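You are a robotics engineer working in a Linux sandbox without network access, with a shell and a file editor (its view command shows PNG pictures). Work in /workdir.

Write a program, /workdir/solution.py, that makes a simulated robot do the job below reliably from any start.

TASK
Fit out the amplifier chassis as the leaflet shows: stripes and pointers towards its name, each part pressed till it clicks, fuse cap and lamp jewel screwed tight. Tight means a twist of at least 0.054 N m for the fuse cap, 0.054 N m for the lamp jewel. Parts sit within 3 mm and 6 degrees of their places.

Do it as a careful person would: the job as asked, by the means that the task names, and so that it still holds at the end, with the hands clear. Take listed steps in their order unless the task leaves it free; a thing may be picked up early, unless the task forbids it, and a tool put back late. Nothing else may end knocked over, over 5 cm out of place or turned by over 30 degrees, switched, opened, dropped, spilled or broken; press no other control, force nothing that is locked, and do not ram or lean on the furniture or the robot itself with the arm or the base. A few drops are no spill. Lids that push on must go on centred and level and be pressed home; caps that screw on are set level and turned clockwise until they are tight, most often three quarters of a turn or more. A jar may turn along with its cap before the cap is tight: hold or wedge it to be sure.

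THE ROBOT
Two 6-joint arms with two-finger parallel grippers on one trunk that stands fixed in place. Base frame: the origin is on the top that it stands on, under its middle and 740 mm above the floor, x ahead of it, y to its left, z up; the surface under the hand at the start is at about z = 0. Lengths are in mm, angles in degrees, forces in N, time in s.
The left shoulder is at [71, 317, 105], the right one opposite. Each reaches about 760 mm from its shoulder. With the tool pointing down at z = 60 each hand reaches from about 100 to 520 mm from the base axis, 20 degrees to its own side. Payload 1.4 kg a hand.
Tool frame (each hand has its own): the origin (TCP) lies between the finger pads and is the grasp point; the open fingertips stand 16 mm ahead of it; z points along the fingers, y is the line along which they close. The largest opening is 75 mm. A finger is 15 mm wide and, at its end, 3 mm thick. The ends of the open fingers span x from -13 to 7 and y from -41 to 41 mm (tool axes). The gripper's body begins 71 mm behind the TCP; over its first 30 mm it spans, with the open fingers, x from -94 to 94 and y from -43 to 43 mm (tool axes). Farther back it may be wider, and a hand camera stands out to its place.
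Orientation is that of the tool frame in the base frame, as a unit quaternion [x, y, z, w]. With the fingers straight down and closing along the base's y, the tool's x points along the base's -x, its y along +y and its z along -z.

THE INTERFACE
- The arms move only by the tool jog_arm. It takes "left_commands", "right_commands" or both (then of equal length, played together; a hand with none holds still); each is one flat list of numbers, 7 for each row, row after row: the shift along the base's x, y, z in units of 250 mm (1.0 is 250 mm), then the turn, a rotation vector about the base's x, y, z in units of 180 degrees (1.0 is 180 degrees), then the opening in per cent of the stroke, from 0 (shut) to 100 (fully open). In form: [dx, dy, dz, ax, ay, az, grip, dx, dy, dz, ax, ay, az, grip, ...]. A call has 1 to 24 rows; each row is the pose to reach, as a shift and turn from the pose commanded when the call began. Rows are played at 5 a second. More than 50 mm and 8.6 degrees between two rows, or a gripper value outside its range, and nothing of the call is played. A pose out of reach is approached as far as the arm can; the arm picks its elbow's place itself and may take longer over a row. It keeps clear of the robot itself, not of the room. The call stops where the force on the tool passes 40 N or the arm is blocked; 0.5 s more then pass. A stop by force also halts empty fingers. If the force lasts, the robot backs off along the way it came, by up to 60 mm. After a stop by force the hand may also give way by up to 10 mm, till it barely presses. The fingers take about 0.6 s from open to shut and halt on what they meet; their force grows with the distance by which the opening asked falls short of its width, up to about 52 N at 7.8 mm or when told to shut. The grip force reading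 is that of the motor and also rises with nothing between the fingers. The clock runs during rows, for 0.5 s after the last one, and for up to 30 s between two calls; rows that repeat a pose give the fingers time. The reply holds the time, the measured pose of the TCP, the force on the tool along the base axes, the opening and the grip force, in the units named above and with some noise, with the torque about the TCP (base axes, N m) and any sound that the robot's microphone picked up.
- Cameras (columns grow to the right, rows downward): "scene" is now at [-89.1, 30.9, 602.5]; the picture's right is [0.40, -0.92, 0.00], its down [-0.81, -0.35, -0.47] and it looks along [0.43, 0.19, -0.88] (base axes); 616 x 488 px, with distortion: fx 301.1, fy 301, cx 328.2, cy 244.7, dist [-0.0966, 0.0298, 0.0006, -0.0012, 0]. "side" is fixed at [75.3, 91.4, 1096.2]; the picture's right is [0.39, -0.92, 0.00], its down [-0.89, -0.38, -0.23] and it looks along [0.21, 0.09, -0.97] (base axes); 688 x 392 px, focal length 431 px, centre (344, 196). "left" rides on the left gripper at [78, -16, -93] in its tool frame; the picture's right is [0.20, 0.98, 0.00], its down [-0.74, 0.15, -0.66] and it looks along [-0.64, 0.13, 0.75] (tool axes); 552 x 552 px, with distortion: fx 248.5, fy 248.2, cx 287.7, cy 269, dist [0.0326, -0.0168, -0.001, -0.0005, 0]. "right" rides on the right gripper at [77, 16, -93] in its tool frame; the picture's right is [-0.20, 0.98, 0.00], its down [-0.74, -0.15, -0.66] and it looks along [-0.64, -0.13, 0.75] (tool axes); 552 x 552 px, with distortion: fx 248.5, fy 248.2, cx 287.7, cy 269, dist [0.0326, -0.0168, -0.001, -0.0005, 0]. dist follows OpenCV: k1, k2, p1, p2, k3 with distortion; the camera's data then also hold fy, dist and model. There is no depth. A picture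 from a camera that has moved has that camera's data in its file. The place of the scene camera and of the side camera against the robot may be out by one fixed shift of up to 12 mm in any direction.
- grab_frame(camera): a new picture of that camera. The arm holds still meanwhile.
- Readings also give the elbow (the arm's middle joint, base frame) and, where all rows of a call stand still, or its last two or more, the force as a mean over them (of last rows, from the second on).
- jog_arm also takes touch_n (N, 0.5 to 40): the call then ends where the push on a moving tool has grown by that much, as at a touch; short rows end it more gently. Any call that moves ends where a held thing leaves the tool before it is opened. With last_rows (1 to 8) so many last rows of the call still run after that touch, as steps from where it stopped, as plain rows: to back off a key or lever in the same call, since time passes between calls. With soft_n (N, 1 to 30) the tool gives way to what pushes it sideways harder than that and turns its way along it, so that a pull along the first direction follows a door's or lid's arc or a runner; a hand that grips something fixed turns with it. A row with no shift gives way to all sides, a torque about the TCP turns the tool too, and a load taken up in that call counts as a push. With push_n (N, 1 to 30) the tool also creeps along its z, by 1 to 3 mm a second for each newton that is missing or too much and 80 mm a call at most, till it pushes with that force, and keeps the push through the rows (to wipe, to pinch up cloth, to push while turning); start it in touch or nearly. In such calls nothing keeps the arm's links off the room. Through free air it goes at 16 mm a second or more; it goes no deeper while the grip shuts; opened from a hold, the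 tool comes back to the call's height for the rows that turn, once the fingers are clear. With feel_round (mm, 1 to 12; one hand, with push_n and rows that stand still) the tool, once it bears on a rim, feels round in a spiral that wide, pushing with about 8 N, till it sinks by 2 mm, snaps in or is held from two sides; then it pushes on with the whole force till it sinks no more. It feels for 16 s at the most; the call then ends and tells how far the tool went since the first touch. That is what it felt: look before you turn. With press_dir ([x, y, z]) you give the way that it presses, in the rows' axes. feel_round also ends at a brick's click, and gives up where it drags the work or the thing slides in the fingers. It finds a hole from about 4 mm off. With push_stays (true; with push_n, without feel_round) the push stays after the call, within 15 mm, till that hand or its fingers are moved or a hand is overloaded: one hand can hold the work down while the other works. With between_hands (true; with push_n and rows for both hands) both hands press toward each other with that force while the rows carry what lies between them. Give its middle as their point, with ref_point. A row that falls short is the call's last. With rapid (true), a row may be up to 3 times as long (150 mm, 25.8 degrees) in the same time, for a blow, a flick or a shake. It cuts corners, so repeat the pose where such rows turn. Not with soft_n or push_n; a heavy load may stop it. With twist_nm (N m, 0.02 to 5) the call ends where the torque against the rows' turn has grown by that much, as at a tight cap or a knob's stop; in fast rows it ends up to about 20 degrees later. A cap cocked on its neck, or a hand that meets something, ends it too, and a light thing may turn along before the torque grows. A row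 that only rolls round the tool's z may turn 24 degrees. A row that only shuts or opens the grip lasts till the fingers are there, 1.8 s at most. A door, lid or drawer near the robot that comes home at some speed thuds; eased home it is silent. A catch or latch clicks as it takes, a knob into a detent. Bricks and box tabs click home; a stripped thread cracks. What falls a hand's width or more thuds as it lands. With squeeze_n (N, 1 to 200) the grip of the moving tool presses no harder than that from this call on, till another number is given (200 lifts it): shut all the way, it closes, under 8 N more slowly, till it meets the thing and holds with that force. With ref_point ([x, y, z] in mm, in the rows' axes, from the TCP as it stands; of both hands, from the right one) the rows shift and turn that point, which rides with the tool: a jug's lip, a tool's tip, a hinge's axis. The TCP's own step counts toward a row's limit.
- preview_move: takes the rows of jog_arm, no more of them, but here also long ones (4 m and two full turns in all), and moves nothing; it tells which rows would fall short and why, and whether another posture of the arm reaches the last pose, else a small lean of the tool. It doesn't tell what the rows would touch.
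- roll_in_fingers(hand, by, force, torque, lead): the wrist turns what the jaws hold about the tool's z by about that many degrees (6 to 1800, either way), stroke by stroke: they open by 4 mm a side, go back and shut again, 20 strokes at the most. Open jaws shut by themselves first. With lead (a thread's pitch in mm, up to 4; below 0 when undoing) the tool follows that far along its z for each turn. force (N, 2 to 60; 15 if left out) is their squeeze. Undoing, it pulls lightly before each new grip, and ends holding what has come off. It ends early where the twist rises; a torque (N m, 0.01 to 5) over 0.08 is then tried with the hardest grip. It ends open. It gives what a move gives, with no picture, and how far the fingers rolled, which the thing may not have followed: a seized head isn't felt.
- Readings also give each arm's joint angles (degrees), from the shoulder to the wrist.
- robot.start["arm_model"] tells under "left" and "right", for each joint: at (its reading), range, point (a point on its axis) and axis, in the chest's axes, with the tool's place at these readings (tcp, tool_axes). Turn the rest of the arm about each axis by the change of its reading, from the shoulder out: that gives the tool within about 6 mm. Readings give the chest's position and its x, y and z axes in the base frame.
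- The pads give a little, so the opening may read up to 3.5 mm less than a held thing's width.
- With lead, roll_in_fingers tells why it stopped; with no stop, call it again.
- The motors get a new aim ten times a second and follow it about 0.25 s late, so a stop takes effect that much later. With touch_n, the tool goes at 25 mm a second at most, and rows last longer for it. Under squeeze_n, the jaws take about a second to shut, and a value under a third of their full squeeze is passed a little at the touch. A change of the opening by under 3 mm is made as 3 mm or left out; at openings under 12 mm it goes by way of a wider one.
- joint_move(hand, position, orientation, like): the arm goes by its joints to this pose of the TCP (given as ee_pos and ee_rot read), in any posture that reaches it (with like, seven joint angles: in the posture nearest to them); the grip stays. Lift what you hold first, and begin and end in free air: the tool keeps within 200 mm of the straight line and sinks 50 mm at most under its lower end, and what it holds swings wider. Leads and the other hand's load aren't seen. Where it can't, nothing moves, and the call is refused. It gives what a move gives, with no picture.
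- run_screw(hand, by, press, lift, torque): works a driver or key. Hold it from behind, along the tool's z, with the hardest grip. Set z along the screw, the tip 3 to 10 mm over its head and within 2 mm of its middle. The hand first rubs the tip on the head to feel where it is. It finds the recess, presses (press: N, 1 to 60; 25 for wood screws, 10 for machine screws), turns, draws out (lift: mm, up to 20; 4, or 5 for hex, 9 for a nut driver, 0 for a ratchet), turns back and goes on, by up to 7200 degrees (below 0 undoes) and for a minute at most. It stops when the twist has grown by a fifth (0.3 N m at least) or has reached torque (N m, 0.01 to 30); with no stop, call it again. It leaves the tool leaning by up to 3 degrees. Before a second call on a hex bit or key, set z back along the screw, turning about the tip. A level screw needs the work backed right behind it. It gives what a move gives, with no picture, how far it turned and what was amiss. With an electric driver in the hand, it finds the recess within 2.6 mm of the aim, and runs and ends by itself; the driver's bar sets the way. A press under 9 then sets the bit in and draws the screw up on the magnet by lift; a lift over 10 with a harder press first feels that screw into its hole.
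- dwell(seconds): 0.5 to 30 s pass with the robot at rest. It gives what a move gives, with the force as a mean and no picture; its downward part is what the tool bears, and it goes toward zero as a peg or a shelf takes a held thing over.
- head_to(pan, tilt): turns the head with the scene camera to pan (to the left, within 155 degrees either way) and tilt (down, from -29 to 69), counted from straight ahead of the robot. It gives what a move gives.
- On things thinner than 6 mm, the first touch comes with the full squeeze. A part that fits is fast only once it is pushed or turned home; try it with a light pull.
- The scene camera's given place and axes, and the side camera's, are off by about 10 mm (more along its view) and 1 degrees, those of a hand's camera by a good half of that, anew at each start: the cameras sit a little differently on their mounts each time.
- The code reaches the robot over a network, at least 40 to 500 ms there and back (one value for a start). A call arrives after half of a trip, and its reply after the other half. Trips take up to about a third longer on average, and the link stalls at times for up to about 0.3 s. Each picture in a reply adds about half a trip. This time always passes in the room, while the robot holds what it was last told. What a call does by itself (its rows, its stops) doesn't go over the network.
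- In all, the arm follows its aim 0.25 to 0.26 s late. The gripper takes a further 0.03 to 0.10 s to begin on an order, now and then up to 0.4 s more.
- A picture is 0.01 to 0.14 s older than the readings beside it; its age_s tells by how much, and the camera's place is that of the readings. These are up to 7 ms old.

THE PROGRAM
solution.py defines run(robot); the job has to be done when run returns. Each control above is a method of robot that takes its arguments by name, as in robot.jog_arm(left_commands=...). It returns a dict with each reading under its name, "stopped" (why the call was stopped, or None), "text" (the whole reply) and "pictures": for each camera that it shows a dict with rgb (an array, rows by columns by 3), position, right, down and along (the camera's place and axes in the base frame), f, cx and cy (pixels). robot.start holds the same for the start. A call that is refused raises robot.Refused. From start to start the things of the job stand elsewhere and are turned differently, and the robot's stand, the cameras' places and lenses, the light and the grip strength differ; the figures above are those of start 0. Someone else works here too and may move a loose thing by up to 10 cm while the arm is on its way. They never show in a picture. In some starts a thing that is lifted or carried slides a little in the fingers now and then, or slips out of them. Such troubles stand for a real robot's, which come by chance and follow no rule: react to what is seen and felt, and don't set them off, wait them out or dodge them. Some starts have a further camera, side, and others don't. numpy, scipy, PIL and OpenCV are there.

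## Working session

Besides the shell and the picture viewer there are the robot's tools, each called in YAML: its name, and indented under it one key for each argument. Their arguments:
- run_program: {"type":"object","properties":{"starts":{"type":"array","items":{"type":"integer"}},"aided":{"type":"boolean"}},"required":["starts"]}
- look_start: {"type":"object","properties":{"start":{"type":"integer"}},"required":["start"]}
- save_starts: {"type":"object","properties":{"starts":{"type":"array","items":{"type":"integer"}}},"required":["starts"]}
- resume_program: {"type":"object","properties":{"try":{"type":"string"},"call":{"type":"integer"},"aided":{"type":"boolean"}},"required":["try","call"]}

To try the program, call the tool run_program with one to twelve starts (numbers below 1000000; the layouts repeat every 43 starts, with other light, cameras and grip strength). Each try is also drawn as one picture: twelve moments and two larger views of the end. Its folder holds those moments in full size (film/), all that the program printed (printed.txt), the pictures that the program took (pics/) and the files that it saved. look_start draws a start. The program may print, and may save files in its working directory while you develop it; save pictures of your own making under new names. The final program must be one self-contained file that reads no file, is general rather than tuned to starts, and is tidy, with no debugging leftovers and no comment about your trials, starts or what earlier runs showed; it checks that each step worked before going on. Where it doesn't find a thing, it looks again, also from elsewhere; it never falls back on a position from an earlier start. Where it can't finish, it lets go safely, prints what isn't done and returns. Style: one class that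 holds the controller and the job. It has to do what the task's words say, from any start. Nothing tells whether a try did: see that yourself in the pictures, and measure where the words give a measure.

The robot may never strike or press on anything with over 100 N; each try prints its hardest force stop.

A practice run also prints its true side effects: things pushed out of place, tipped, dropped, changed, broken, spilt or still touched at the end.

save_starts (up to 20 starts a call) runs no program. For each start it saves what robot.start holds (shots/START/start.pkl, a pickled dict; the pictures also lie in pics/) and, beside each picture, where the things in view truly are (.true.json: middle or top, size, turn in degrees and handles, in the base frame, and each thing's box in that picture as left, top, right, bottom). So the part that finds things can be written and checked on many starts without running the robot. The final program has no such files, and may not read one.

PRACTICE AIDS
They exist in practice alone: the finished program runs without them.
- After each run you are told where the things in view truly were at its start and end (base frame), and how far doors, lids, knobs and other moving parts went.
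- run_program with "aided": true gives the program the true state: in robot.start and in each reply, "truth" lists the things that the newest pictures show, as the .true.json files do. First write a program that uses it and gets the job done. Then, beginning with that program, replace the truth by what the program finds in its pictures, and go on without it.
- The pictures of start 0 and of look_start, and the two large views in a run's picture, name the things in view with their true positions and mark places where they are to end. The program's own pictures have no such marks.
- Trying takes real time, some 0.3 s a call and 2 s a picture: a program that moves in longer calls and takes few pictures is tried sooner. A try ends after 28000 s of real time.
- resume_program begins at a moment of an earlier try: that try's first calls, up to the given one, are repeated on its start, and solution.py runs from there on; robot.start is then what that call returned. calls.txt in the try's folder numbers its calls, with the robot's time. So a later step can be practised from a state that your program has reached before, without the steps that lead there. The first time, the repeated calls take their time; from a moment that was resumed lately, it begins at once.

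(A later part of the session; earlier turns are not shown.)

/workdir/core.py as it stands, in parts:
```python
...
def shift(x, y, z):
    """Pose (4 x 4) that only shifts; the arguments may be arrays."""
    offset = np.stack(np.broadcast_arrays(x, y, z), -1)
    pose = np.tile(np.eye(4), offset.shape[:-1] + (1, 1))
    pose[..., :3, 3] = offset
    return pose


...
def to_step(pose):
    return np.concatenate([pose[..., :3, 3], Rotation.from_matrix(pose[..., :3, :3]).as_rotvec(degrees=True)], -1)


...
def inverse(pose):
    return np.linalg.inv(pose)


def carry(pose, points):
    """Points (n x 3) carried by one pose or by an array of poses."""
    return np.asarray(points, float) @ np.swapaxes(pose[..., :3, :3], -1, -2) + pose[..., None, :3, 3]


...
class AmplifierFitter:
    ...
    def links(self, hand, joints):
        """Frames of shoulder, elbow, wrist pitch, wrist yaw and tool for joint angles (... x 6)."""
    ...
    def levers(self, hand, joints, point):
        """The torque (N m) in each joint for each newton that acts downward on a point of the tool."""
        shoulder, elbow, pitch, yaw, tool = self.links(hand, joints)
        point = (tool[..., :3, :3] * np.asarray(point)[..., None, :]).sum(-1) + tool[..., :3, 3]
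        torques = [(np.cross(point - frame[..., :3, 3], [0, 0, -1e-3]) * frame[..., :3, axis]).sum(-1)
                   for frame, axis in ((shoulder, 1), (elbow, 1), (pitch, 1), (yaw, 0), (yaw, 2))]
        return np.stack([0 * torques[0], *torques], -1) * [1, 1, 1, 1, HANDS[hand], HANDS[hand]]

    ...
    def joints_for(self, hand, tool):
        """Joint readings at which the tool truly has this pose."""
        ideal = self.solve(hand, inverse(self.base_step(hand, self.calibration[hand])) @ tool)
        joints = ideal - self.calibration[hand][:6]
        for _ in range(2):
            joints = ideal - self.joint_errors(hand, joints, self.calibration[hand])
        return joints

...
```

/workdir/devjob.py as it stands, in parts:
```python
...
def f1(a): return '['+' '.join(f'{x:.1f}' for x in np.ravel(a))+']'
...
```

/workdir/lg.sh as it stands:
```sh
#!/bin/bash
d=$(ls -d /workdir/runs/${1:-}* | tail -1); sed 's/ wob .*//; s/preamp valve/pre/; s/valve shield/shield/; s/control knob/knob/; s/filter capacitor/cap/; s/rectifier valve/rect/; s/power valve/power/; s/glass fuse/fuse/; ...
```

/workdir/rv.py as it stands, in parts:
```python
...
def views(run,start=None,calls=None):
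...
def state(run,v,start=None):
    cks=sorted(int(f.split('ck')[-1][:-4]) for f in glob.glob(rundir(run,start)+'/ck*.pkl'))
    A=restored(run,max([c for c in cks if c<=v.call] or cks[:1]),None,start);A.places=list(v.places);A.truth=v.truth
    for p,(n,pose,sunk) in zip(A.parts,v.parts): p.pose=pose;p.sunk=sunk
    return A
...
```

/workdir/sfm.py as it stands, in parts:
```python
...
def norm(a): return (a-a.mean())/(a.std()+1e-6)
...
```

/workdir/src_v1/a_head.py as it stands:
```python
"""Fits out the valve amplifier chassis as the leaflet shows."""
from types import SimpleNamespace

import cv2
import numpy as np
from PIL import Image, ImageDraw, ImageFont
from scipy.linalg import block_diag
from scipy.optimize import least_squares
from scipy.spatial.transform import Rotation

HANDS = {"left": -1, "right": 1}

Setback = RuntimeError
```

```bash
cd /workdir && ./lg.sh | awk '$1>=555 && $1<=715 || $1>1000' | grep -E "gap|heard|press" | cut -d' ' -f2,4- | tr '\n' ';' | sed 's/gap //g'; sed -n '615,619p' runs/028_start0/calls.txt
```

```text
555 [0.7 0.3 1.9] F [0.2 0.8 1.7];556 [-0.2 1.3 0.7] F [-1.8 -0.4 7.7];557 [-1.9 2.7 -0.1] F [1.1 0.4 13.6];558 [-4.2 2.1 -2.3] F [0.3 0.6 16.3];559 ! heard: snap;560 [0.3 0.8 0.8] F [1.2 1.6 0.7];560 press True [0.3 0.8 0.8];593 [0.2 -1.2 1.7] F [0.2 -0.5 2.7];594 [-0.4 -2.2 -1.1] F [-1.2 -1 7.3];595 [-3.3 -4.2 -4.1] F [-0.9 -2.4 12.6];596 [0.1 -0.9 1.8] F [0.8 1 1.3];596 press False [0.1 -0.9 1.8];614 [0.3 0.9 1.8] F [-1.1 -0.4 1];615 [-0.7 -1 -1.6] F [-1.2 -2 7.4];616 [-2.6 -3.1 -4.1] F [-1.4 -1.4 12.6];658 [0.4 -0.2 0.6] F [0.5 0 3.2];659 [-0.8 0.2 -0.3] F [0.8 0.7 8.1];660 [-2.2 1.7 -1] F [0.1 0.8 13.7];661 [-3.6 2.1 -2.7] F [1 -1.4 18.6];662 [-6.4 2.5 -5.5] F [0.8 -1.1 21.8];663 [0.5 0.9 0.5] F [-0.6 -0.2 -0.1];663 press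 False [0.5 0.9 0.5];670 [-0.6 0.8 0.4] F [-0.7 1.2 1.5];671 [-1.5 1.6 -0.2] F [0.8 -0.3 8.5];672 [-2.4 2.4 -1.1] F [-0.8 0.4 12.7];673 [-4.7 3.1 -2.8] F [0.6 -0.3 17.3];674 [-0.5 1.5 0.6] F [-1 1 0.2];674 press False [-0.5 1.5 0.6];710 [0.2 0.4 0.5] F [0.2 0.3 2.5];711 [-0.4 1.1 -0.2] F [-0.5 -0.7 8];712 [-1.6 1.4 -1] F [0.1 -0.8 13.3];713 [-3.6 2 -2.7] F [1.9 -1 18.4];714 ! heard: snap;715 [-0.4 2.1 -4.6] F [0 -0.3 -5.2];715 press True [-0.4 2.1 -4.6];2260s [1 0.5 2.7] F [0.4 0.3 0.5];2262s [-1.5 -0.5 -2] F [0.3 -0.5 6.6];2264s [-2.6 -0.7 -2.6] F [1.1 0.3 11.4];2266s heard: snap;2269s [0.6 -0.1 -1.7] F [0.8 0.9 -2.3];2269s True [0.6 -0.1 -1.7];2328s [-0.3 0.7 4.6] F [1 0.3 0.8];2330s [-0.4 -1.1 -1.3] F [0.4 1.6 8.6];2332s [-1.2 -2.5 -3] F [-1.1 0.4 12.2];2334s heard: snap;2337s [-0.2 0.8 -0.4] F [0.1 -0.8 -0.7];2337s True [-0.2 0.8 -0.4];2392s [0.1 0.4 1.7] F [0.8 0.5 1.4];2394s [0.2 -0.8 -1.7] F [0.8 1.5 7.8];2396s [0.1 -0.9 -2.6] F [1 1.4 14];2398s heard: snap;2401s [-0.1 0.2 -1.2] F [-0.8 -0.9 -0.6];2401s True [-0.1 0.2 -1.2];615 1380.4 s jog_arm
616 1382.4 s jog_arm
617 1384.9 s jog_arm
618 1386.3 s jog_arm
619 1389.4 s jog_arm
```

View /workdir/runs/028_start0/film.png

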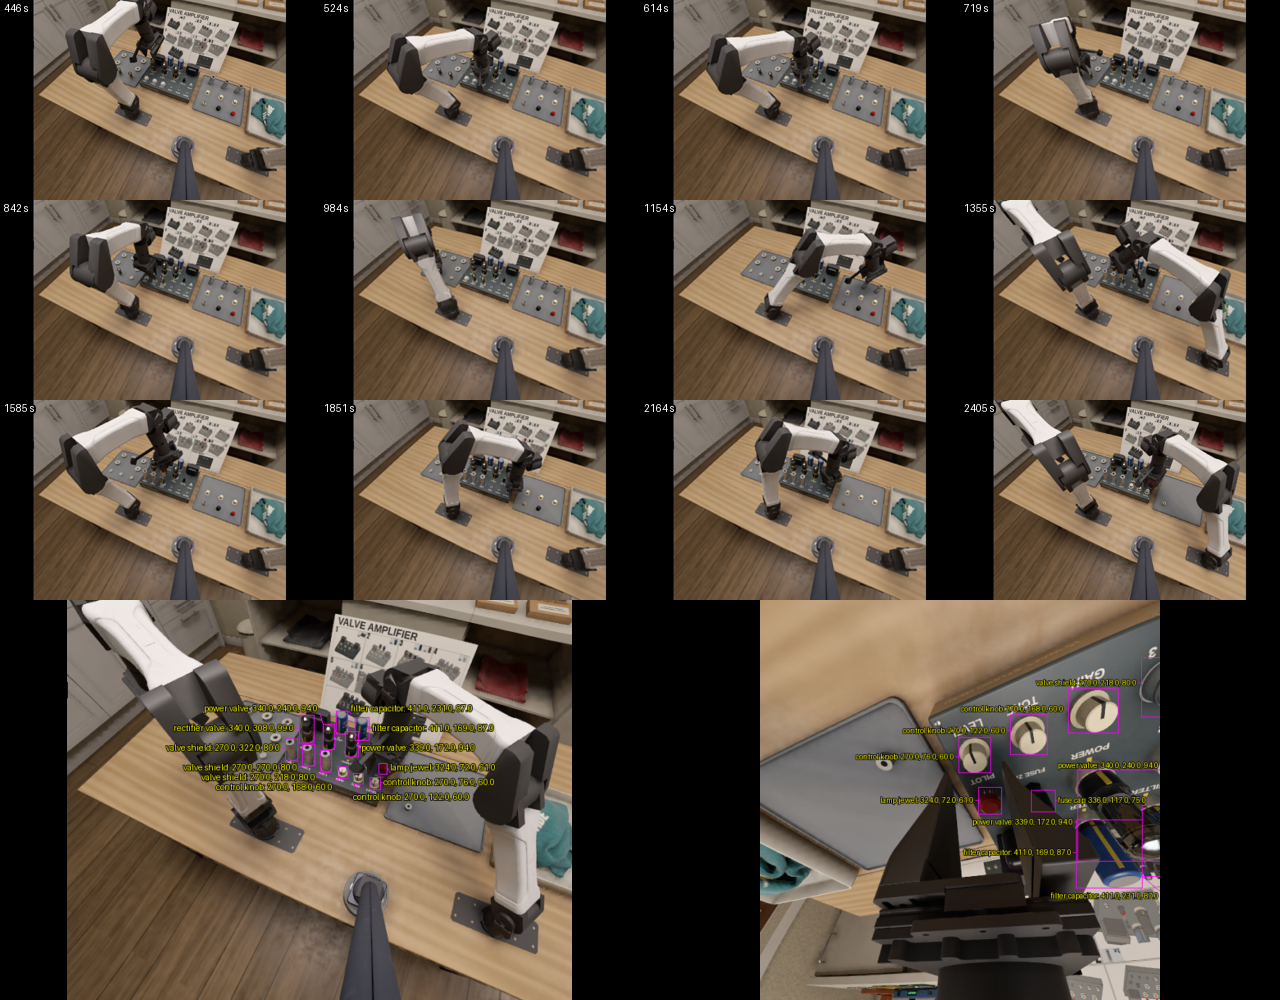

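```bash
cd /workdir && python3 - <<'E'
from rv import *
def show(run,call,f,foot):
    v=views(run,calls=(call,))[0];A=state(run,v);h=v.hand
    p=carry(inverse(v.tool),[carry(A.chassis,[foot])[0]+[0,0,0]])[0]
    T=shift(0,0,-foot[3] if len(foot)>3 else 0)@v.tool
    return A,v,h
for run,call,f,seat,up in ((28,611,20,(-70,18,-1.5),66),(28,655,26,(-70,18,-1.5),66),(28,707,26,(-70,18,-1.5),66),(28,552,26,(-70,70,-1.5),66),(26,66,20,(72,-31,0),18),(26,130,26,(0,-28,0),18),(26,258,32,(-70,18,2),13),(27,238,32,(-70,18,2),13),(28,1034,20,(-70,-78,0),19),(28,1063,20,(-70,-124,0),19)):
    v=views(run,calls=(call,))[0];A=state(run,v);h=v.hand
    T=shift(0,0,-up)@v.tool;q=A.joints_for(h,T);p=carry(inverse(T),carry(A.chassis,[seat]))[0]
    l=GIVE*A.levers(h,q,p)*f;d=to_step(inverse(A.links(h,q)[-1])@A.links(h,q+l)[-1])
    print(run,call,h,f,'q',f1(q),'lead',f1(l),'dist %.0f ang %.0f'%(np.linalg.norm(d[:3]),np.linalg.norm(d[3:])))
E
grep -rh "blocked" runs/0[01]*/printed.txt runs/02[0-4]*/printed.txt | cut -c1-250 | head
```

```text
28 611 right 20 q [68.6 36.6 70.0 28.5 87.0 2.2] lead [0.0 7.9 5.6 15.9 1.0 -0.5] dist 158 ang 29
28 655 left 26 q [19.1 -19.6 128.7 52.7 75.1 -38.0] lead [0.0 3.9 5.5 6.8 2.5 0.1] dist 71 ang 16
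28 707 left 26 q [19.2 -19.6 125.3 56.1 75.2 -38.1] lead [0.0 3.9 5.5 6.8 2.5 0.1] dist 69 ang 16
28 552 left 26 q [-3.6 -25.3 129.9 58.7 61.7 -59.2] lead [0.0 3.5 5.6 7.5 6.7 0.3] dist 74 ang 18
26 66 left 20 q [21.8 12.2 93.4 53.1 95.5 21.2] lead [0.0 5.2 4.4 6.2 0.1 -0.3] dist 72 ang 16
26 130 left 26 q [26.1 -3.1 108.3 52.8 95.0 18.5] lead [0.0 5.5 5.8 8.5 0.2 -0.5] dist 83 ang 20
26 258 left 32 q [32.4 -6.2 118.4 66.6 89.1 -56.2] lead [0.0 4.7 5.3 -3.1 -5.9 0.1] dist 47 ang 9
27 238 left 32 q [23.8 -18.5 127.0 54.9 98.2 35.7] lead [0.0 4.8 6.7 7.7 -0.1 -0.5] dist 81 ang 19
28 1034 right 20 q [55.4 37.4 68.7 67.5 77.6 108.7] lead [0.0 6.5 4.2 4.7 8.9 -0.2] dist 94 ang 18
28 1063 right 20 q [56.3 37.7 65.6 72.7 87.4 68.9] lead [0.0 6.0 3.7 0.4 5.4 -0.4] dist 67 ang 11
```

```bash
cd /workdir && ls && wc -l src/*.py && cat src/a_head.py src/b_const.py src/b_kinds.py src/c_math.py
```

```text
__pycache__
build.py
close.pkl
core.py
data.pkl
dev.py
devfit.py
devjob.py
ed.py
err.py
fake.py
fing.py
fm.pkl
full.sh
kin0.py
lab.py
lg.sh
log.txt
marks.py
mkclose.py
mkdata.py
mont.py
pics
poses6.pkl
prof.pkl
prof.py
prof2.py
res.sh
runs
rv.py
sfm.pkl
sfm.py
shots
show.sh
solution.py
src
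src_v1
st
start0
t1.py
t10.py
t11.py
t12.py
t2.py
t20.py
t21.py
t22.py
t23.py
t24.py
t25.py
t26.py
t27.py
t28.py
t29.py
t3.py
t4.py
t5.py
t6.py
t7.py
t8.py
t9.py
tab.py
tab2.py
v
views6.pkl
vis.py
    15 src/a_head.py
    71 src/b_const.py
    93 src/b_kinds.py
   433 src/c_math.py
   205 src/d_class.py
   133 src/e_plan.py
   286 src/f_see.py
   264 src/g_find.py
   112 src/h_move.py
   193 src/i_hand.py
   115 src/j_job.py
  1920 total
"""Fits out the valve amplifier chassis as the leaflet shows."""
import re
from itertools import product
from types import SimpleNamespace

import cv2
import numpy as np
from PIL import Image, ImageDraw, ImageFont
from scipy.linalg import block_diag
from scipy.optimize import least_squares
from scipy.spatial.transform import Rotation

HANDS = {"left": -1, "right": 1}

Setback = RuntimeError
# ---------------------------------------------------------------- the robot (mm, degrees)

OPEN = 75.0
TCP_OFFSET = (44.0, 0.0, 166.3)
# Calibration of an arm: six joint offsets, the step from the camera's nominal tool frame to the
# true one, how far joints 2 to 5 sag for each metre of lever that the hand's weight has, the base's step.
CALIBRATION_MEAN = np.array([0.0] * 12 + [0.9, 0.9, 5.4, 3.3] + [0.0, 0.0, 0.0, 0.0, -0.8])
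CALIBRATION_SPREAD = np.array([2.0] * 6 + [5.0] * 3 + [0.6] * 3 + [0.5, 0.6, 1.5, 1.5] + [12.0] * 3 + [0.5, 0.6])
# What the calibration leaves unexplained at the TCP, mostly play in the joints.
WOBBLE = np.array([0.6, 0.6, 0.4, 0.2, 0.2, 0.2])
# A fading shake of all joints leaves them in the middle of their friction.
SHAKE = np.outer([0.6, 0.6, -0.5, -0.5, 0.4, 0.4, -0.3, -0.3, 0.2, 0.2, -0.1, -0.1, 0, 0], [1, 1, -1, 1, 1, 1])
# A slight wobble of all joints lets a part that is being lowered find its socket.
DITHER = np.array([0.3, 0.3, -0.4, 0.7, 0.6, 0.4])
# How far each joint gives way (degrees for each N m).
GIVE = np.degrees(1 / np.array([80, 80, 80, 10, 10, 10]))
# Outline of the finger on the camera's side and of the other one: tool x, depth behind the pad, tool z.
FINGER_OUTLINES = (
    np.array([(-53.4, 2.5, -37.9), (-17.5, 0, 1), (-4.9, 0, 15.2), (5.4, 0, 15), (5, 2.9, 16.8),
              (5.3, 7.8, -11.2), (5.1, 25, -51.9)]),
    np.array([(-53.9, 2.4, -37.5), (-18.1, 0, 2), (-5.6, 0, 16), (4.6, 0, 16.1), (5.6, 2.4, 16),
              (5.6, 7.3, -11.2), (5.5, 22.6, -47.8), (4.2, 24.4, -59.8)]))
FINGER_ROOT = np.array([(6, 0, -17), (6, 4, -63), (6, 27, -63), (-62, 3, -57)])
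# Cuts through a finger: tool z, its far edge's x, its thickness at the near and at the far edge.
FINGER_CUTS = np.array([(16, -5, 3, 3), (2, -18, 6, 4), (-14, -30, 9, 6), (-26, -42, 14, 9), (-38, -57, 20, 14),
                        (-45, -76, 23, 20), (-48, -94, 25, 24), (-62, -94, 27, 25)])
# The fingers' rail, the camera's boom, the camera and the wrist: from and to along tool x, y and z.
HAND_BOXES = ((-94, 8, -43, 43, -80, -56), (-16, 60, -22, 22, -108, -88), (60, 96, -34, 34, -112, -72),
              (-125, 37, -81, 81, -195, -137))
PALM = ((-94, 0, -56), (8, 0, -56), (8, 0, -88), (60, 0, -88), (60, 0, -72), (96, 0, -72))
AZIMUTHS = np.arange(0, 360, 10)
FINGER_GAP = 12.0
PARKED = np.array([-70.0, -15.0, 95.0, 70.0, 90.0, 0.0])

# ---------------------------------------------------------------- the map of heights

MAP_CORNER = np.array([-300.0, -1000.0])
MAP_CELL = 2.0
MAP_SHAPE = (650, 1000)
MARGINS = np.array([0, 2, 4, 6, 10, 14, 20, 28])

# ---------------------------------------------------------------- the chassis (origin: middle of its top)

CHASSIS_TOP = 50.0
MARK_PITCH = 0.5
# Pin holes of a socket: radius of their ring, radius of a hole, their angles.
PIN_RINGS = {"octal": (8.73, 1.3, 22.5 + 45 * np.arange(8)), "noval": (5.95, 1.0, 36 * np.arange(-4, 5))}
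# Names and sockets that a camera finds its place by: what, where, width, height.
MARKS = (
    ("FILTER", (43.0, 31.27, 0), 30.7, 6.6), ("FILTER", (43.0, -30.7, 0), 30.7, 6.6),
    ("RECT", (-28.92, 107.6, 0), 23.6, 6.3), ("POWER", (-28.83, 40.05, 0), 31.2, 6.2),
    ("POWER", (-28.83, -27.9, 0), 31.2, 6.2), ("FUSE 2A", (-24.85, -83.02, 0), 31.0, 5.6),
    ("PILOT", (-36.9, -128.2, 0), 25.6, 6.4), ("PRE 1", (-91.03, 122.76, 0), 25.8, 6.5),
    ("PRE 2", (-90.87, 70.04, 0), 25.4, 6.5), ("PRE 3", (-90.9, 17.9, 0), 25.0, 6.4),
    ("GAIN", (-90.9, -31.7, 0), 21.2, 6.2), ("TONE", (-90.85, -77.45, 0), 23.8, 6.4),
    ("LEVEL", (-90.87, -123.9, 0), 29.0, 6.6),
    *(("octal", (x, y, 14), 22, 21) for x, y in ((72, 31), (72, -31), (0, 108), (0, 40), (0, -28))),
    *(("noval", (-70, y, 11), 17, 16) for y in (122, 70, 18)))

# The chassis' box and transformers, the trays and the bin beside them: from and to along x and y, top.
FURNITURE = ((-109, 109, -148, 148, 0), (42, 102, 72, 142, 56), (42, 102, -142, -72, 56), (-170, 160, -760, -462, 25))
TRAY_HALF = (129.8, 135.1)
TRAY_OFFSET = 310.0
TRAY_FLOOR = 5.0
TRAY_RIM = 12.7
TRAY_EDGE = 2.0
# The chassis' colour in units of the trays' grey.
CHASSIS_SHADE = 0.83
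# Sockets and holders: radius and height.
FIXTURES = {"octal": (17.4, 13.3), "noval": (11, 11), "ring": (9, 12.3), "post": (6.8, 20), "lamp": (6.5, 17),
            "shaft": (3, 15)}

# ---------------------------------------------------------------- the parts (origin: foot; the stripe faces -x)

TINTS = ("dark", "smoky", "blue", "red", "cream", "yellow")
OCTAL_FOOT = ((0, 0), (3.9, 0), (3.9, 14))
# profile: radius and height; grips: heights to take it at; depth: how far ahead of the TCP it is held;
# bare: the fingertips stay above this height; stem: how deep it sits in its socket; push: what seats it (N);
# slots: where it waits (tray, x, y, height); seats: where it goes on the chassis.
KINDS = {
    "filter capacitor": dict(
        profile=(*OCTAL_FOOT, (16, 14), (16, 21), (16.4, 21.1), (16.4, 73), (15.6, 74.8), (12.5, 76.2), (0, 76.2)),
        rims=(14, 21, 76.2), stripe=((16.5, 14.6), (16.5, 70)), stripe_width=4.4, stripe_tint="yellow",
        paints=((16, 14, 18, "dark"), (16, 28, 70, "blue")),
        grips=(37, 50, 64), depth=0, bare=15, squeeze=40,
        holder="octal", socket="octal", stem=14, rest=7.5, fastening="press",
        slots=[("left", 0, y, 7) for y in (-80, 80)], seats=[(72, -31, 0), (72, 31, 0)]),
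    "power valve": dict(
        profile=(*OCTAL_FOOT, (15.9, 14), (15.9, 36.8), (14.6, 36.9), (14.6, 79), (13.2, 83.4), (7.8, 89.2), (0, 91.8)),
        rims=(14, 36.8), stripe=((16.1, 14.3), (16.1, 34.7)), stripe_width=4.4, stripe_tint="yellow",
        paints=((15, 16, 34, "dark"), (8, 44, 76, "dark")),
        grips=(56, 70), depth=0, bare=37, squeeze=30,
        holder="octal", socket="octal", stem=14, rest=7.5, fastening="press",
        slots=[("left", 77, y, 7) for y in (-80, 0)], seats=[(0, -28, 0), (0, 40, 0)]),
    "rectifier valve": dict(
        profile=(*OCTAL_FOOT, (16.2, 14), (16.2, 36.8), (14.1, 36.9), (17.2, 47.4), (19.6, 63), (18.2, 70.6),
                 (13.5, 80.6), (12.9, 89), (10, 93.8), (0, 99)),
        rims=(14, 36.8), stripe=((16.4, 14.4), (16.4, 34.8)), stripe_width=4.4, stripe_tint="yellow",
        paints=((16, 16, 34, "red"), (8, 46, 70, "dark")),
        grips=(63,), depth=0, bare=15, squeeze=30,
        holder="octal", socket="octal", stem=14, rest=7.5, fastening="press",
        slots=[("left", 77, 80, 7)], seats=[(0, 108, 0)]),
    "preamp valve": dict(
        profile=((0, 0), (6, 0), (6, 9), (10.6, 9), (10.6, 47), (9, 50.8), (1.2, 55.5), (1.1, 59), (0, 59)),
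        rims=(), stripe=((10.8, 9.7), (10.8, 42.9)), stripe_width=4.4, stripe_tint="yellow",
        paints=((8, 14, 48, "smoky"),),
        grips=(28, 38), depth=0, bare=10, squeeze=30,
        holder="noval", socket="noval", stem=9, rest=6, fastening="press",
        slots=[("left", -77, y, 9) for y in (-80, 0, 80)], seats=[(-70, y, 2) for y in (18, 70, 122)]),
    "valve shield": dict(
        profile=((0, 1), (12.8, 1), (12.8, 13), (12.8, 14.6), (12.8, 52.4), (12.8, 54), (12.8, 65.6), (5.6, 65.6), (0, 65.6)),
        rims=(13, 14.6, 52.4, 54, 65.6), stripe=None,
        paints=((12, 6, 56, "smoky"), (0, 65.6, 65.6, "dark")),
        grips=(38, 52), depth=0, bare=2, squeeze=30,
        holder=None, socket=None, stem=62, rest=3.5, fastening="press",
        slots=[("right", 77, y, 5) for y in (80, 0, -80)], seats=[(-70, y, -1.5) for y in (122, 70, 18)]),
    "glass fuse": dict(
        profile=((0, 0), (2.9, 0), (2.9, 33), (0, 33)),
        rims=(33,), stripe=None,
        paints=((2, 18, 32, "smoky"),),
        grips=(28,), depth=11, bare=22, squeeze=25,
        holder="ring", socket="post", stem=20.5, rest=0, fastening=None,
        slots=[("right", -77, 80, 5)], seats=[(-4, -83, 0)]),
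    "lamp jewel": dict(
        profile=((0, 0), (10.6, 0), (10.6, 17.7), (8.9, 20), (0, 20)),
        rims=(17.7,), stripe=None,
        paints=((8, 12, 19, "red"),),
        grips=(11,), depth=7, bare=1.5, squeeze=25,
        holder=None, socket="lamp", stem=16, rest=3, fastening="screw",
        slots=[("right", -77, -80, 5)], seats=[(-16, -128, 1)]),
    "fuse cap": dict(
        profile=((0, 0), (11.1, 0), (11.1, 21.7), (8.6, 24.4), (0, 24.4)),
        rims=(21.7,), stripe=None,
        paints=((10, 5, 22, "dark"),),
        grips=(14,), depth=5, bare=2, squeeze=25,
        holder=None, socket="post", stem=8.5, rest=3, fastening="screw",
        slots=[("right", -77, 0, 5)], seats=[(-4, -83, 12)]),
    "control knob": dict(
        profile=((0, 0), (13.5, 0), (13.5, 4), (10, 4), (10, 19.9), (0, 19.9)),
        rims=(4, 19.9), stripe=((10.6, 6), (10.6, 20.8), (0, 20.8)), stripe_width=2, stripe_tint="smoky",
        paints=((9, 6, 19, "cream"),),
        grips=(13,), depth=8, bare=4.5, squeeze=40,
        holder=None, socket="shaft", stem=13, rest=6, fastening="press",
        slots=[("right", 0, y, 5) for y in (80, 0, -80)], seats=[(-70, y, 2) for y in (-32, -78, -124)]),
}

# ---------------------------------------------------------------- the job

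# The first views: hand, what it looks at (in the chassis' frame), from how far.
SURVEY = (("right", (-30, -70, 0), 190), ("right", (-30, -70, 0), 190), ("right", (0, -290, -30), 210),
          ("right", (30, -310, -30), 210), ("right", (-20, -330, -30), 210),
          ("left", (-30, 50, 0), 190), ("left", (-30, 50, 0), 190), ("left", (0, 290, -20), 220),
          ("left", (30, 330, -20), 220), ("left", (40, 430, -30), 220), ("left", (0, 440, -30), 220))
# What the hands keep clear of till they have seen the parts: from and to along x and y, top.
UNSEEN = ((-160, 170, 150, 560, 62), (-130, 130, -445, -175, 25))
RISE = 12.0
DETOUR = 6.0
PUSHES = (8, 14, 20, 26, 32)
# Where a part is tried, in turn, round the place where its socket is seen: along the camera's sight and across it.
PECKS = ((0, 0), (1.8, 0), (-1.8, 0), (0, 1.5), (0, -1.5), (3.5, 0), (-3.5, 0))
# The twist beyond that of the loose thread at which a cap counts as tight (N m).
TIGHT = 0.1
MOST_TURNS = 5
MOST_MOVES = 12

# ---------------------------------------------------------------- poses


def shift(x, y, z):
    """Pose (4 x 4) that only shifts; the arguments may be arrays."""
    offset = np.stack(np.broadcast_arrays(x, y, z), -1)
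    pose = np.tile(np.eye(4), offset.shape[:-1] + (1, 1))
    pose[..., :3, 3] = offset
    return pose


def turn(axis, degrees):
    """Pose that only turns about the axis "x", "y" or "z"."""
    angle = np.radians(degrees)
    i, j = {"x": (1, 2), "y": (2, 0), "z": (0, 1)}[axis]
    pose = np.tile(np.eye(4), np.shape(angle) + (1, 1))
    pose[..., i, i] = pose[..., j, j] = np.cos(angle)
    pose[..., j, i] = np.sin(angle)
    pose[..., i, j] = -np.sin(angle)
    return pose


def to_pose(step):
    """Pose from a shift (mm) and a rotation vector (degrees)."""
    step = np.array(step, float)
    pose = shift(*step[..., :3].T)
    pose[..., :3, :3] = Rotation.from_rotvec(step[..., 3:], degrees=True).as_matrix()
    return pose


def to_step(pose):
    return np.concatenate([pose[..., :3, 3], Rotation.from_matrix(pose[..., :3, :3]).as_rotvec(degrees=True)], -1)


def small_step(pose):
    """Like to_step, for turns of a few degrees and arrays of any shape."""
    skew = pose[..., :3, :3] - np.swapaxes(pose[..., :3, :3], -1, -2)
    return np.concatenate([pose[..., :3, 3], np.degrees(skew[..., [2, 0, 1], [1, 2, 0]]) / 2], -1)


def inverse(pose):
    return np.linalg.inv(pose)


def carry(pose, points):
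    """Points (n x 3) carried by one pose or by an array of poses."""
    return np.asarray(points, float) @ np.swapaxes(pose[..., :3, :3], -1, -2) + pose[..., None, :3, 3]


def unit(vector):
    return vector / np.maximum(np.linalg.norm(vector, axis=-1, keepdims=True), 1e-9)


def wrapped(degrees):
    return (degrees + 180) % 360 - 180


def heading(vector):
    return np.degrees(np.arctan2(vector[..., 1], vector[..., 0]))


# ---------------------------------------------------------------- pictures


def project(view, points):
    """Pixels at which a view shows points of the base frame."""
    local = (np.asarray(points, float) - view.pose[:3, 3]) @ view.pose[:3, :3]
    x, y = np.moveaxis(np.clip(local[..., :2] / np.maximum(local[..., 2:], 1e-3), -1.7, 1.7), -1, 0)
    k1, k2, p1, p2, k3 = view.dist
    r2 = x * x + y * y
    gain = 1 + r2 * (k1 + r2 * (k2 + r2 * k3))
    bent = [x * gain + 2 * p1 * x * y + p2 * (r2 + 2 * x * x), y * gain + p1 * (r2 + 2 * y * y) + 2 * p2 * x * y]
    return np.stack(bent, -1) * view.focal + view.centre


def sample(image, pixels):
    """Values of an image at an array of pixels; zero outside of it."""
    flat = np.asarray(pixels, np.float32).reshape(-1, 2)
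    padded = np.zeros((len(flat) // 1024 + 1, 1024, 2), np.float32)
    padded.reshape(-1, 2)[:len(flat)] = flat
    values = cv2.remap(image, padded, None, cv2.INTER_LINEAR)
    return values.reshape(-1, *image.shape[2:])[:len(flat)].reshape(pixels.shape[:-1] + image.shape[2:])


def gradients(image):
    smooth = cv2.GaussianBlur(image, (0, 0), 0.7)
    return [np.atleast_3d(cv2.Sobel(smooth, -1, 1 - k, k, scale=1 / 8)) for k in (0, 1)]


def tints(rgb):
    """How well each pixel shows each of the TINTS; its colour is given in units of the trays' grey."""
    red, green, blue = cv2.split(np.log(cv2.GaussianBlur(rgb, (0, 0), 1.0) + 0.03))
    ramp = lambda value, none, full: np.clip((value - none) / (full - none), 0, 1)
    reddish, bluish = ramp(red - green, 0.35, 0.6), ramp(blue - red, 0.25, 0.5)
    plain = (1 - reddish) * (1 - bluish)
    cream = ramp(green - blue, 0.04, 0.1) * ramp(red - green, 0.16, 0.11) * ramp(green, -0.6, -0.35)
    yellow = ramp(green - blue, 0.4, 0.7) * ramp(red - green, 0.4, 0.25)
    dark, smoky = ramp(green, -0.4, -0.85) * plain, ramp(green, -0.08, -0.35) * plain
< truncated lines 358-411 >
...t / fine / 2))
        top, left = (canvas.shape[0] - size[1]) // 2, (canvas.shape[1] - size[0]) // 2
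        canvas[top:top + size[1], left:left + size[0]] = np.array(sheet.crop(sheet.getbbox()).resize(size)) / 255
    return cv2.GaussianBlur(cv2.resize(canvas, (columns, rows), interpolation=cv2.INTER_AREA), (0, 0), 1.0), mask


def edge_candidates(view, pixels, normals, signs, reach):
    """The four clearest edges along each normal: their offsets (px) and weights.

    A sign of 1 asks for an edge that is brighter along the normal, -1 for a darker one, 0 for either."""
    steps = np.arange(-reach - 0.5, reach + 0.6, 0.5)
    spots = pixels[:, None] + normals[:, None] * steps[:, None]
    along = normals[:, None, ::-1] * [1, -1]
    gx, gy = (sum(sample(g, spots + k * along) for k in (-1, 0, 1)) / 3 for g in view.gradients)
    across = gx * normals[:, None, :1] + gy * normals[:, None, 1:]
    strength = np.linalg.norm(across, axis=-1)
    aligned = strength ** 2 / ((gx ** 2 + gy ** 2).sum(-1) + 1e-6)
    weight = aligned ** 3 * strength ** 2 / (strength ** 2 + 4.0 ** 2) * (across.sum(-1) * signs[:, None] >= 0)
    before, at, after = strength[:, :-2], strength[:, 1:-1], strength[:, 2:]
    weight = weight[:, 1:-1] * (at > before) * (at >= after)
    offset = steps[1:-1] + 0.5 * peak_offset(before, at, after)
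    best = np.argsort(-weight, axis=1)[:, :4]
    return np.take_along_axis(offset, best, 1), np.take_along_axis(weight, best, 1)


def fit_outline(outlines, spread, reaches=(12, 5, 2.5), mean=None):
    """Fits the step of a rigid thing's frame that lays its outline on the edges of one or more views.

    outlines(step) gives (view, frame, points, tangents, signs) for each view. Returns the step,
    the information that the edges give on it and the share of the outline that lies on an edge."""
    spread = np.maximum(spread, 1e-3)
    mean = np.zeros(6) if mean is None else mean
    step, information, support = np.zeros(6), np.zeros((6, 6)), 0.0
    for reach in reaches:
        found = []
        for view, frame, points, tangents, signs in outlines(step):
            if len(points):
                pixels = project(view, carry(frame, points))
                normals = unit(project(view, carry(frame, points + 0.1 * tangents)) - pixels)[:, ::-1] * [1, -1]
                slopes = np.einsum("ni,nij->nj", normals, pixel_slopes(view, frame, points))
                found.append((slopes, *edge_candidates(view, pixels, normals, signs, reach)))
        if not found:
            return step, np.zeros((6, 6)), 0.0
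        slopes, offsets, weights = (np.concatenate(column) for column in zip(*found))
        move = np.zeros(6)
        if reach > 3:
            lags = np.arange(-reach - 3, reach + 3.1, 0.25)
            table = (weights[..., None] * np.exp(-0.5 * ((lags - offsets[..., None]) / (0.4 + reach / 12)) ** 2)).max(1)

            def score(moves):
                index = np.clip(np.round((moves @ slopes.T - lags[0]) * 4).astype(int), 0, len(lags) - 1)
                prior = (((step + moves - mean) / spread) ** 2).sum(1)
                return table[np.arange(len(table)), index].sum(1) - 0.004 * len(table) * prior

            pixel_gain = np.sqrt((slopes ** 2).mean(0)) + 1e-9
            move = search(score, np.minimum(spread, 0.6 * reach / pixel_gain))
        for sigma in (1.0, 0.8, 0.6, 0.5, 0.5):
            gaps = offsets - (slopes @ move)[:, None]
            pull = weights * np.exp(-0.5 * (gaps / sigma) ** 2)
            support = pull.max(1).mean()
            pull = pull / (pull.sum(1, keepdims=True) + 0.15)
            information = slopes.T * pull.sum(1) @ slopes
            move = move + np.linalg.solve(information + np.diag(spread ** -2.0),
                                          slopes.T @ (pull * gaps).sum(1) - (step + move - mean) / spread ** 2)
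        step = to_step(to_pose(step) @ to_pose(move))
    return step, information, support


# ---------------------------------------------------------------- shapes


def spread_along(line, pitch):
    """Points at most a pitch apart along a polyline."""
    line = np.asarray(line, float)
    pieces = [np.linspace(a, b, int(np.linalg.norm(b - a) / pitch) + 1, endpoint=False) for a, b in zip(line, line[1:])]
    return np.vstack(pieces + [line[-1:]])


def turned_points(profile, pitch):
    """Points on the body that a profile (radius, height) sweeps round the z axis."""
    rings = []
    for radius, height in spread_along(profile, pitch):
        angles = np.linspace(0, 2 * np.pi, int(2 * np.pi * radius / pitch) + 1, endpoint=False)
        rings.append(np.stack([radius * np.cos(angles), radius * np.sin(angles), np.full_like(angles, height)], 1))
    return np.vstack(rings)


def box_points(x0, x1, y0, y1, z0, z1, pitch):
    """Points on the faces of a box."""
    axes = [np.linspace(a, b, int(np.ceil((b - a) / pitch)) + 1) for a, b in ((x0, x1), (y0, y1), (z0, z1))]
    points = np.stack(np.meshgrid(*axes), -1).reshape(-1, 3)
    return points[(np.isclose(points, (x0, y0, z0)) | np.isclose(points, (x1, y1, z1))).any(1)]


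def gripper_points(opening):
    """Points on those faces of the hand that can meet something, in the tool frame."""
    points = []
    for z, far, near_depth, far_depth in spread_along(FINGER_CUTS, 14):
        for share in np.linspace(0, 1, int((7 - far) / 17) + 2):
            x, depth = 7 + share * (far - 7), near_depth + share * (far_depth - near_depth)
            inner = share in (0, 1)
            points += [(x, side * (opening / 2 + d), z) for side in (-1, 1) for d in (depth, 0)[:1 + inner]]
    for x0, x1, y0, y1, z0, z1 in HAND_BOXES:
        if z1 > -100:
            points += list(box_points(x0, x1, y0, y1, z1, z1, 18))
        for z in (z0, z1)[:1 + (z1 <= -100)]:
            points += list(spread_along([(x0, y0, z), (x1, y0, z), (x1, y1, z), (x0, y1, z), (x0, y0, z)], 28))
    return np.array(points)


def tray_outline(eye):
    """Points and tangents of a tray's outer edge as it shows from a point in its frame."""
    points, tangents = [], []
    for outward in np.array([(1, 0, 0), (0, 1, 0), (-1, 0, 0), (0, -1, 0)]):
        tangent = np.cross([0, 0, 1], outward)
        half, length = np.abs(outward[:2]) @ TRAY_HALF, np.abs(tangent[:2]) @ TRAY_HALF - 14
        sight = unit(np.array([eye @ outward - half, eye[2]]))
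        height = TRAY_RIM / 2 if sight[0] > 0 else TRAY_RIM - TRAY_EDGE
        middle = outward * (half - TRAY_EDGE * (1 - sight[1])) + [0, 0, height - TRAY_EDGE * sight[0]]
        points += [middle + t * tangent for t in np.linspace(-length, length, 40)]
        tangents += [tangent] * 40
    return np.array(points), np.array(tangents)


def inside_body(profile, points, slack=0.0):
    radii, heights = np.transpose(profile)
    return np.hypot(points[..., 0], points[..., 1]) < np.interp(points[..., 2], heights, radii, -99, -99) + slack


def inside_gripper(opening, points, slack=1.5):
    x, y, z = np.moveaxis(points, -1, 0)
    far, thickness = (np.interp(z, FINGER_CUTS[::-1, 0], FINGER_CUTS[::-1, k]) for k in (1, 2))
    behind_pad = np.abs(y) - opening / 2
    finger = (z < 16 + slack) & (x > far - slack) & (behind_pad > 0) & (behind_pad < thickness + slack)
    return (x < 6 + slack) & (finger | (z < -56 + slack) & (np.abs(y) < 50))


def body_outline(kind, eye, pitch=1.5):
    """Points and tangents of a part's silhouette and rims as they show from a point in its frame."""
    profile, points, tangents = np.array(kind.profile, float), [], []
    normals = np.diff(profile, axis=0)[:, ::-1] * [1, -1]
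    distance, towards = np.hypot(*eye[:2]), np.arctan2(eye[1], eye[0])
    for k, (radius, height) in enumerate(profile[1:-1]):
        angles = np.linspace(-np.pi, np.pi, int(2 * np.pi * radius / pitch) + 4, endpoint=False)
        sight = np.stack([distance * np.cos(angles) - radius, np.full_like(angles, eye[2] - height)])
        below, above = normals[k:k + 2] @ sight > 0
        angles = towards + angles[(below | above) if height in kind.rims else (below != above)]
        points.append(np.stack([radius * np.cos(angles), radius * np.sin(angles), np.full_like(angles, height)], 1))
        tangents.append(np.stack([-np.sin(angles), np.cos(angles), 0 * angles], 1))
    for low, high, normal in zip(profile, profile[1:], normals):
        cosine = normal @ (low - [0, eye[2]]) / (normal[0] * distance + 1e-9)
        if abs(cosine) < 1:
            count = int(np.linalg.norm(high - low) / pitch) + 1
            line = low + (high - low) * (np.arange(count)[:, None] + 0.5) / count
            for angle in towards + np.arccos(cosine) * np.array([-1, 1]):
                plane = np.array([(np.cos(angle), np.sin(angle), 0), (0, 0, 1)])
                points.append(line @ plane)
                tangents.append(np.tile(unit(high - low) @ plane, (count, 1)))
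    return np.vstack(points), np.vstack(tangents)


def stripe_outline(kind, pitch=1.5):
    """Points and tangents of the edges of a part's stripe or pointer."""
    line = spread_along([(-radius, 0, height) for radius, height in kind.stripe], pitch)
    middles, along, across = (line[1:] + line[:-1]) / 2, unit(np.diff(line, axis=0)), np.array([0, 1.0, 0])
    ends = [end + share * kind.stripe_width * across for end in line[[0, -1]] for share in (-0.25, 0, 0.25)]
    points = np.vstack([middles - across * kind.stripe_width / 2, middles + across * kind.stripe_width / 2, ends])
    return points, np.vstack([along, along, np.tile(across, (6, 1))])


def behind_body(kind, points, eye):
    """Which points on a part, in its frame, the part itself hides."""
    rays = points[:, None] + unit(eye - points)[:, None] * np.geomspace(1.5, 70, 16)[:, None]
    return inside_body(kind.profile, rays, -0.3).any(1)


def map_cells(points):
    cells = np.rint((np.nan_to_num(points[..., :2]) - MAP_CORNER) / MAP_CELL).astype(np.int32)
    return cells[..., 0].clip(0, MAP_SHAPE[0] - 1) * MAP_SHAPE[1] + cells[..., 1].clip(0, MAP_SHAPE[1] - 1)


def height_layers(clouds):
    """For each margin, the height above which a point is that far clear of the table and of all the clouds."""
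    heights = np.zeros(MAP_SHAPE, np.float32)
    for cloud in clouds:
        np.maximum.at(heights.reshape(-1), map_cells(cloud), cloud[:, 2].astype(np.float32))
    layers = [heights]
    for growth in np.diff(MARGINS):
        size = 2 * round(growth / MAP_CELL) + 1
        layers.append(cv2.dilate(layers[-1], cv2.getStructuringElement(cv2.MORPH_ELLIPSE, (size, size))) + float(growth))
    return np.array(layers).reshape(len(MARGINS), -1)


def clearance(layers, poses, points):
    """For each pose, the largest margin that all the points keep when it carries them; below 0 if they sink in."""
    shape, poses = poses.shape[:-2], poses.reshape(-1, 4, 4).astype(np.float32)
    result = np.empty(len(poses))
    for first in range(0, len(poses), 1000):
        chunk = poses[first:first + 1000]
        placed = np.asarray(points, np.float32) @ np.swapaxes(chunk[:, :3, :3], 1, 2) + chunk[:, None, :3, 3]
        cells, heights = map_cells(placed), placed[..., 2]
        found = np.minimum((heights - layers[0][cells]).min(1), 0)
        clear = np.flatnonzero(found >= 0)
        for margin, layer in zip(MARGINS[1:], layers[1:]):
            clear = clear[(heights[clear] >= layer[cells[clear]]).all(1)]
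            found[clear] = margin
        result[first:first + 1000] = found
    return np.nan_to_num(result, nan=-99.0).reshape(shape)


def make_shape(profile, rims):
    radii, heights = np.transpose(profile)
    return SimpleNamespace(profile=profile, rims=rims, radius=radii.max(), height=heights.max(),
                           cloud=turned_points(profile, 1.3), hull=turned_points(profile, 11))


def with_fixture(kind, fixture, top):
    """The shape of a part together with the socket or holder that it stands in, up to a height."""
    radii, heights = np.transpose(kind.profile)
    low, radius = top - fixture.kind.height, fixture.kind.radius
    profile = ((0, low), (radius, low), (radius, top), (np.interp(top, heights, radii), top),
               *(point for point in kind.profile if point[1] > top))
    return SimpleNamespace(profile=profile, rims=(low, top, *kind.rims))


def paint_dabs(kind):
    """Where a kind's colours show and where not: towards the eye, aside, height, tint, share of the score."""
    radii, heights = np.transpose(kind.profile)
    dabs = []
    for radius, low, high, tint in kind.paints:
        levels = np.linspace(low, high, 2 + int((high - low) / 14))
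        share = 0.5 / len(levels) / len(kind.paints)
        for z, side in product(levels, (-1, 1)):
            beside = np.interp(z, heights, radii) + 7
            dabs.append((0.85 * radius, side * 0.5 * radius, z, TINTS.index(tint), share))
            dabs.append((0, side * beside, min(z, kind.height - 4), TINTS.index(tint), -share / 2))
    return np.array(dabs, np.float32)


def ways_to_hold(kind):
    """The tool's poses in a part's frame, by style (tilt and height of the grip) and azimuth."""
    tilt, grip = (a.ravel() for a in np.meshgrid(np.arange(-90, 91, 10), kind.grips))
    tools = shift(0, 0, grip) @ turn("y", 180 - tilt) @ shift(1.5, 0, -kind.depth)
    tips = carry(tools, [(-5, 0, 16), (5.5, 0, 16), (-17, 0, 1)])[..., 2].min(1)
    palm = carry(tools, spread_along(PALM, 5))
    beside = np.linalg.norm(palm[..., :2], axis=-1) > kind.radius + 6
    usable = (tips >= kind.bare) & (beside | (palm[..., 2] > kind.height + 6)).all(1)
    cosine, sine = np.cos(np.radians(tilt)) + 1e-3, np.abs(np.sin(np.radians(tilt))) + 1e-3
    retreat = np.minimum((kind.height - tips + 14) / cosine, (kind.radius + 30 - kind.depth * sine) / sine)
    return SimpleNamespace(tool=turn("z", AZIMUTHS) @ tools[usable, None], tilt=tilt[usable], retreat=retreat[usable])


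def make_kind(name, facts):
    kind = make_shape(facts["profile"], facts["rims"])
    vars(kind).update(facts, name=name)
    kind.dabs, kind.grasps = paint_dabs(kind), ways_to_hold(kind)
    radii, heights = np.transpose(kind.profile)
    kind.width = 2 * np.interp(kind.grips, heights, radii).min()
    kind.opening = 2 * kind.radius + FINGER_GAP
    return kind


def make_spot(landmark, local, sunk=0.0, fixture=None, kind=None):
    """A place for a part: its pose there and how deep it sits; a spot for one kind is that kind's seat."""
    return SimpleNamespace(landmark=landmark, local=local, sunk=sunk, fixture=fixture, kind=kind,
                           final=kind is not None, done=False)


def suits(spot, part):
    return spot.kind is part.kind if spot.final else spot.fixture.name == part.kind.holder


def is_upright(pose):
    return pose[2, 2] > 0.96


def turn_costs(here, there):
    """From the costs of all grasps at two places: those of each move, by hand, style, azimuth and turn on the way."""
    count = len(AZIMUTHS)
    return here[..., None] + there[..., (np.arange(count)[:, None] + np.arange(count)) % count]
```

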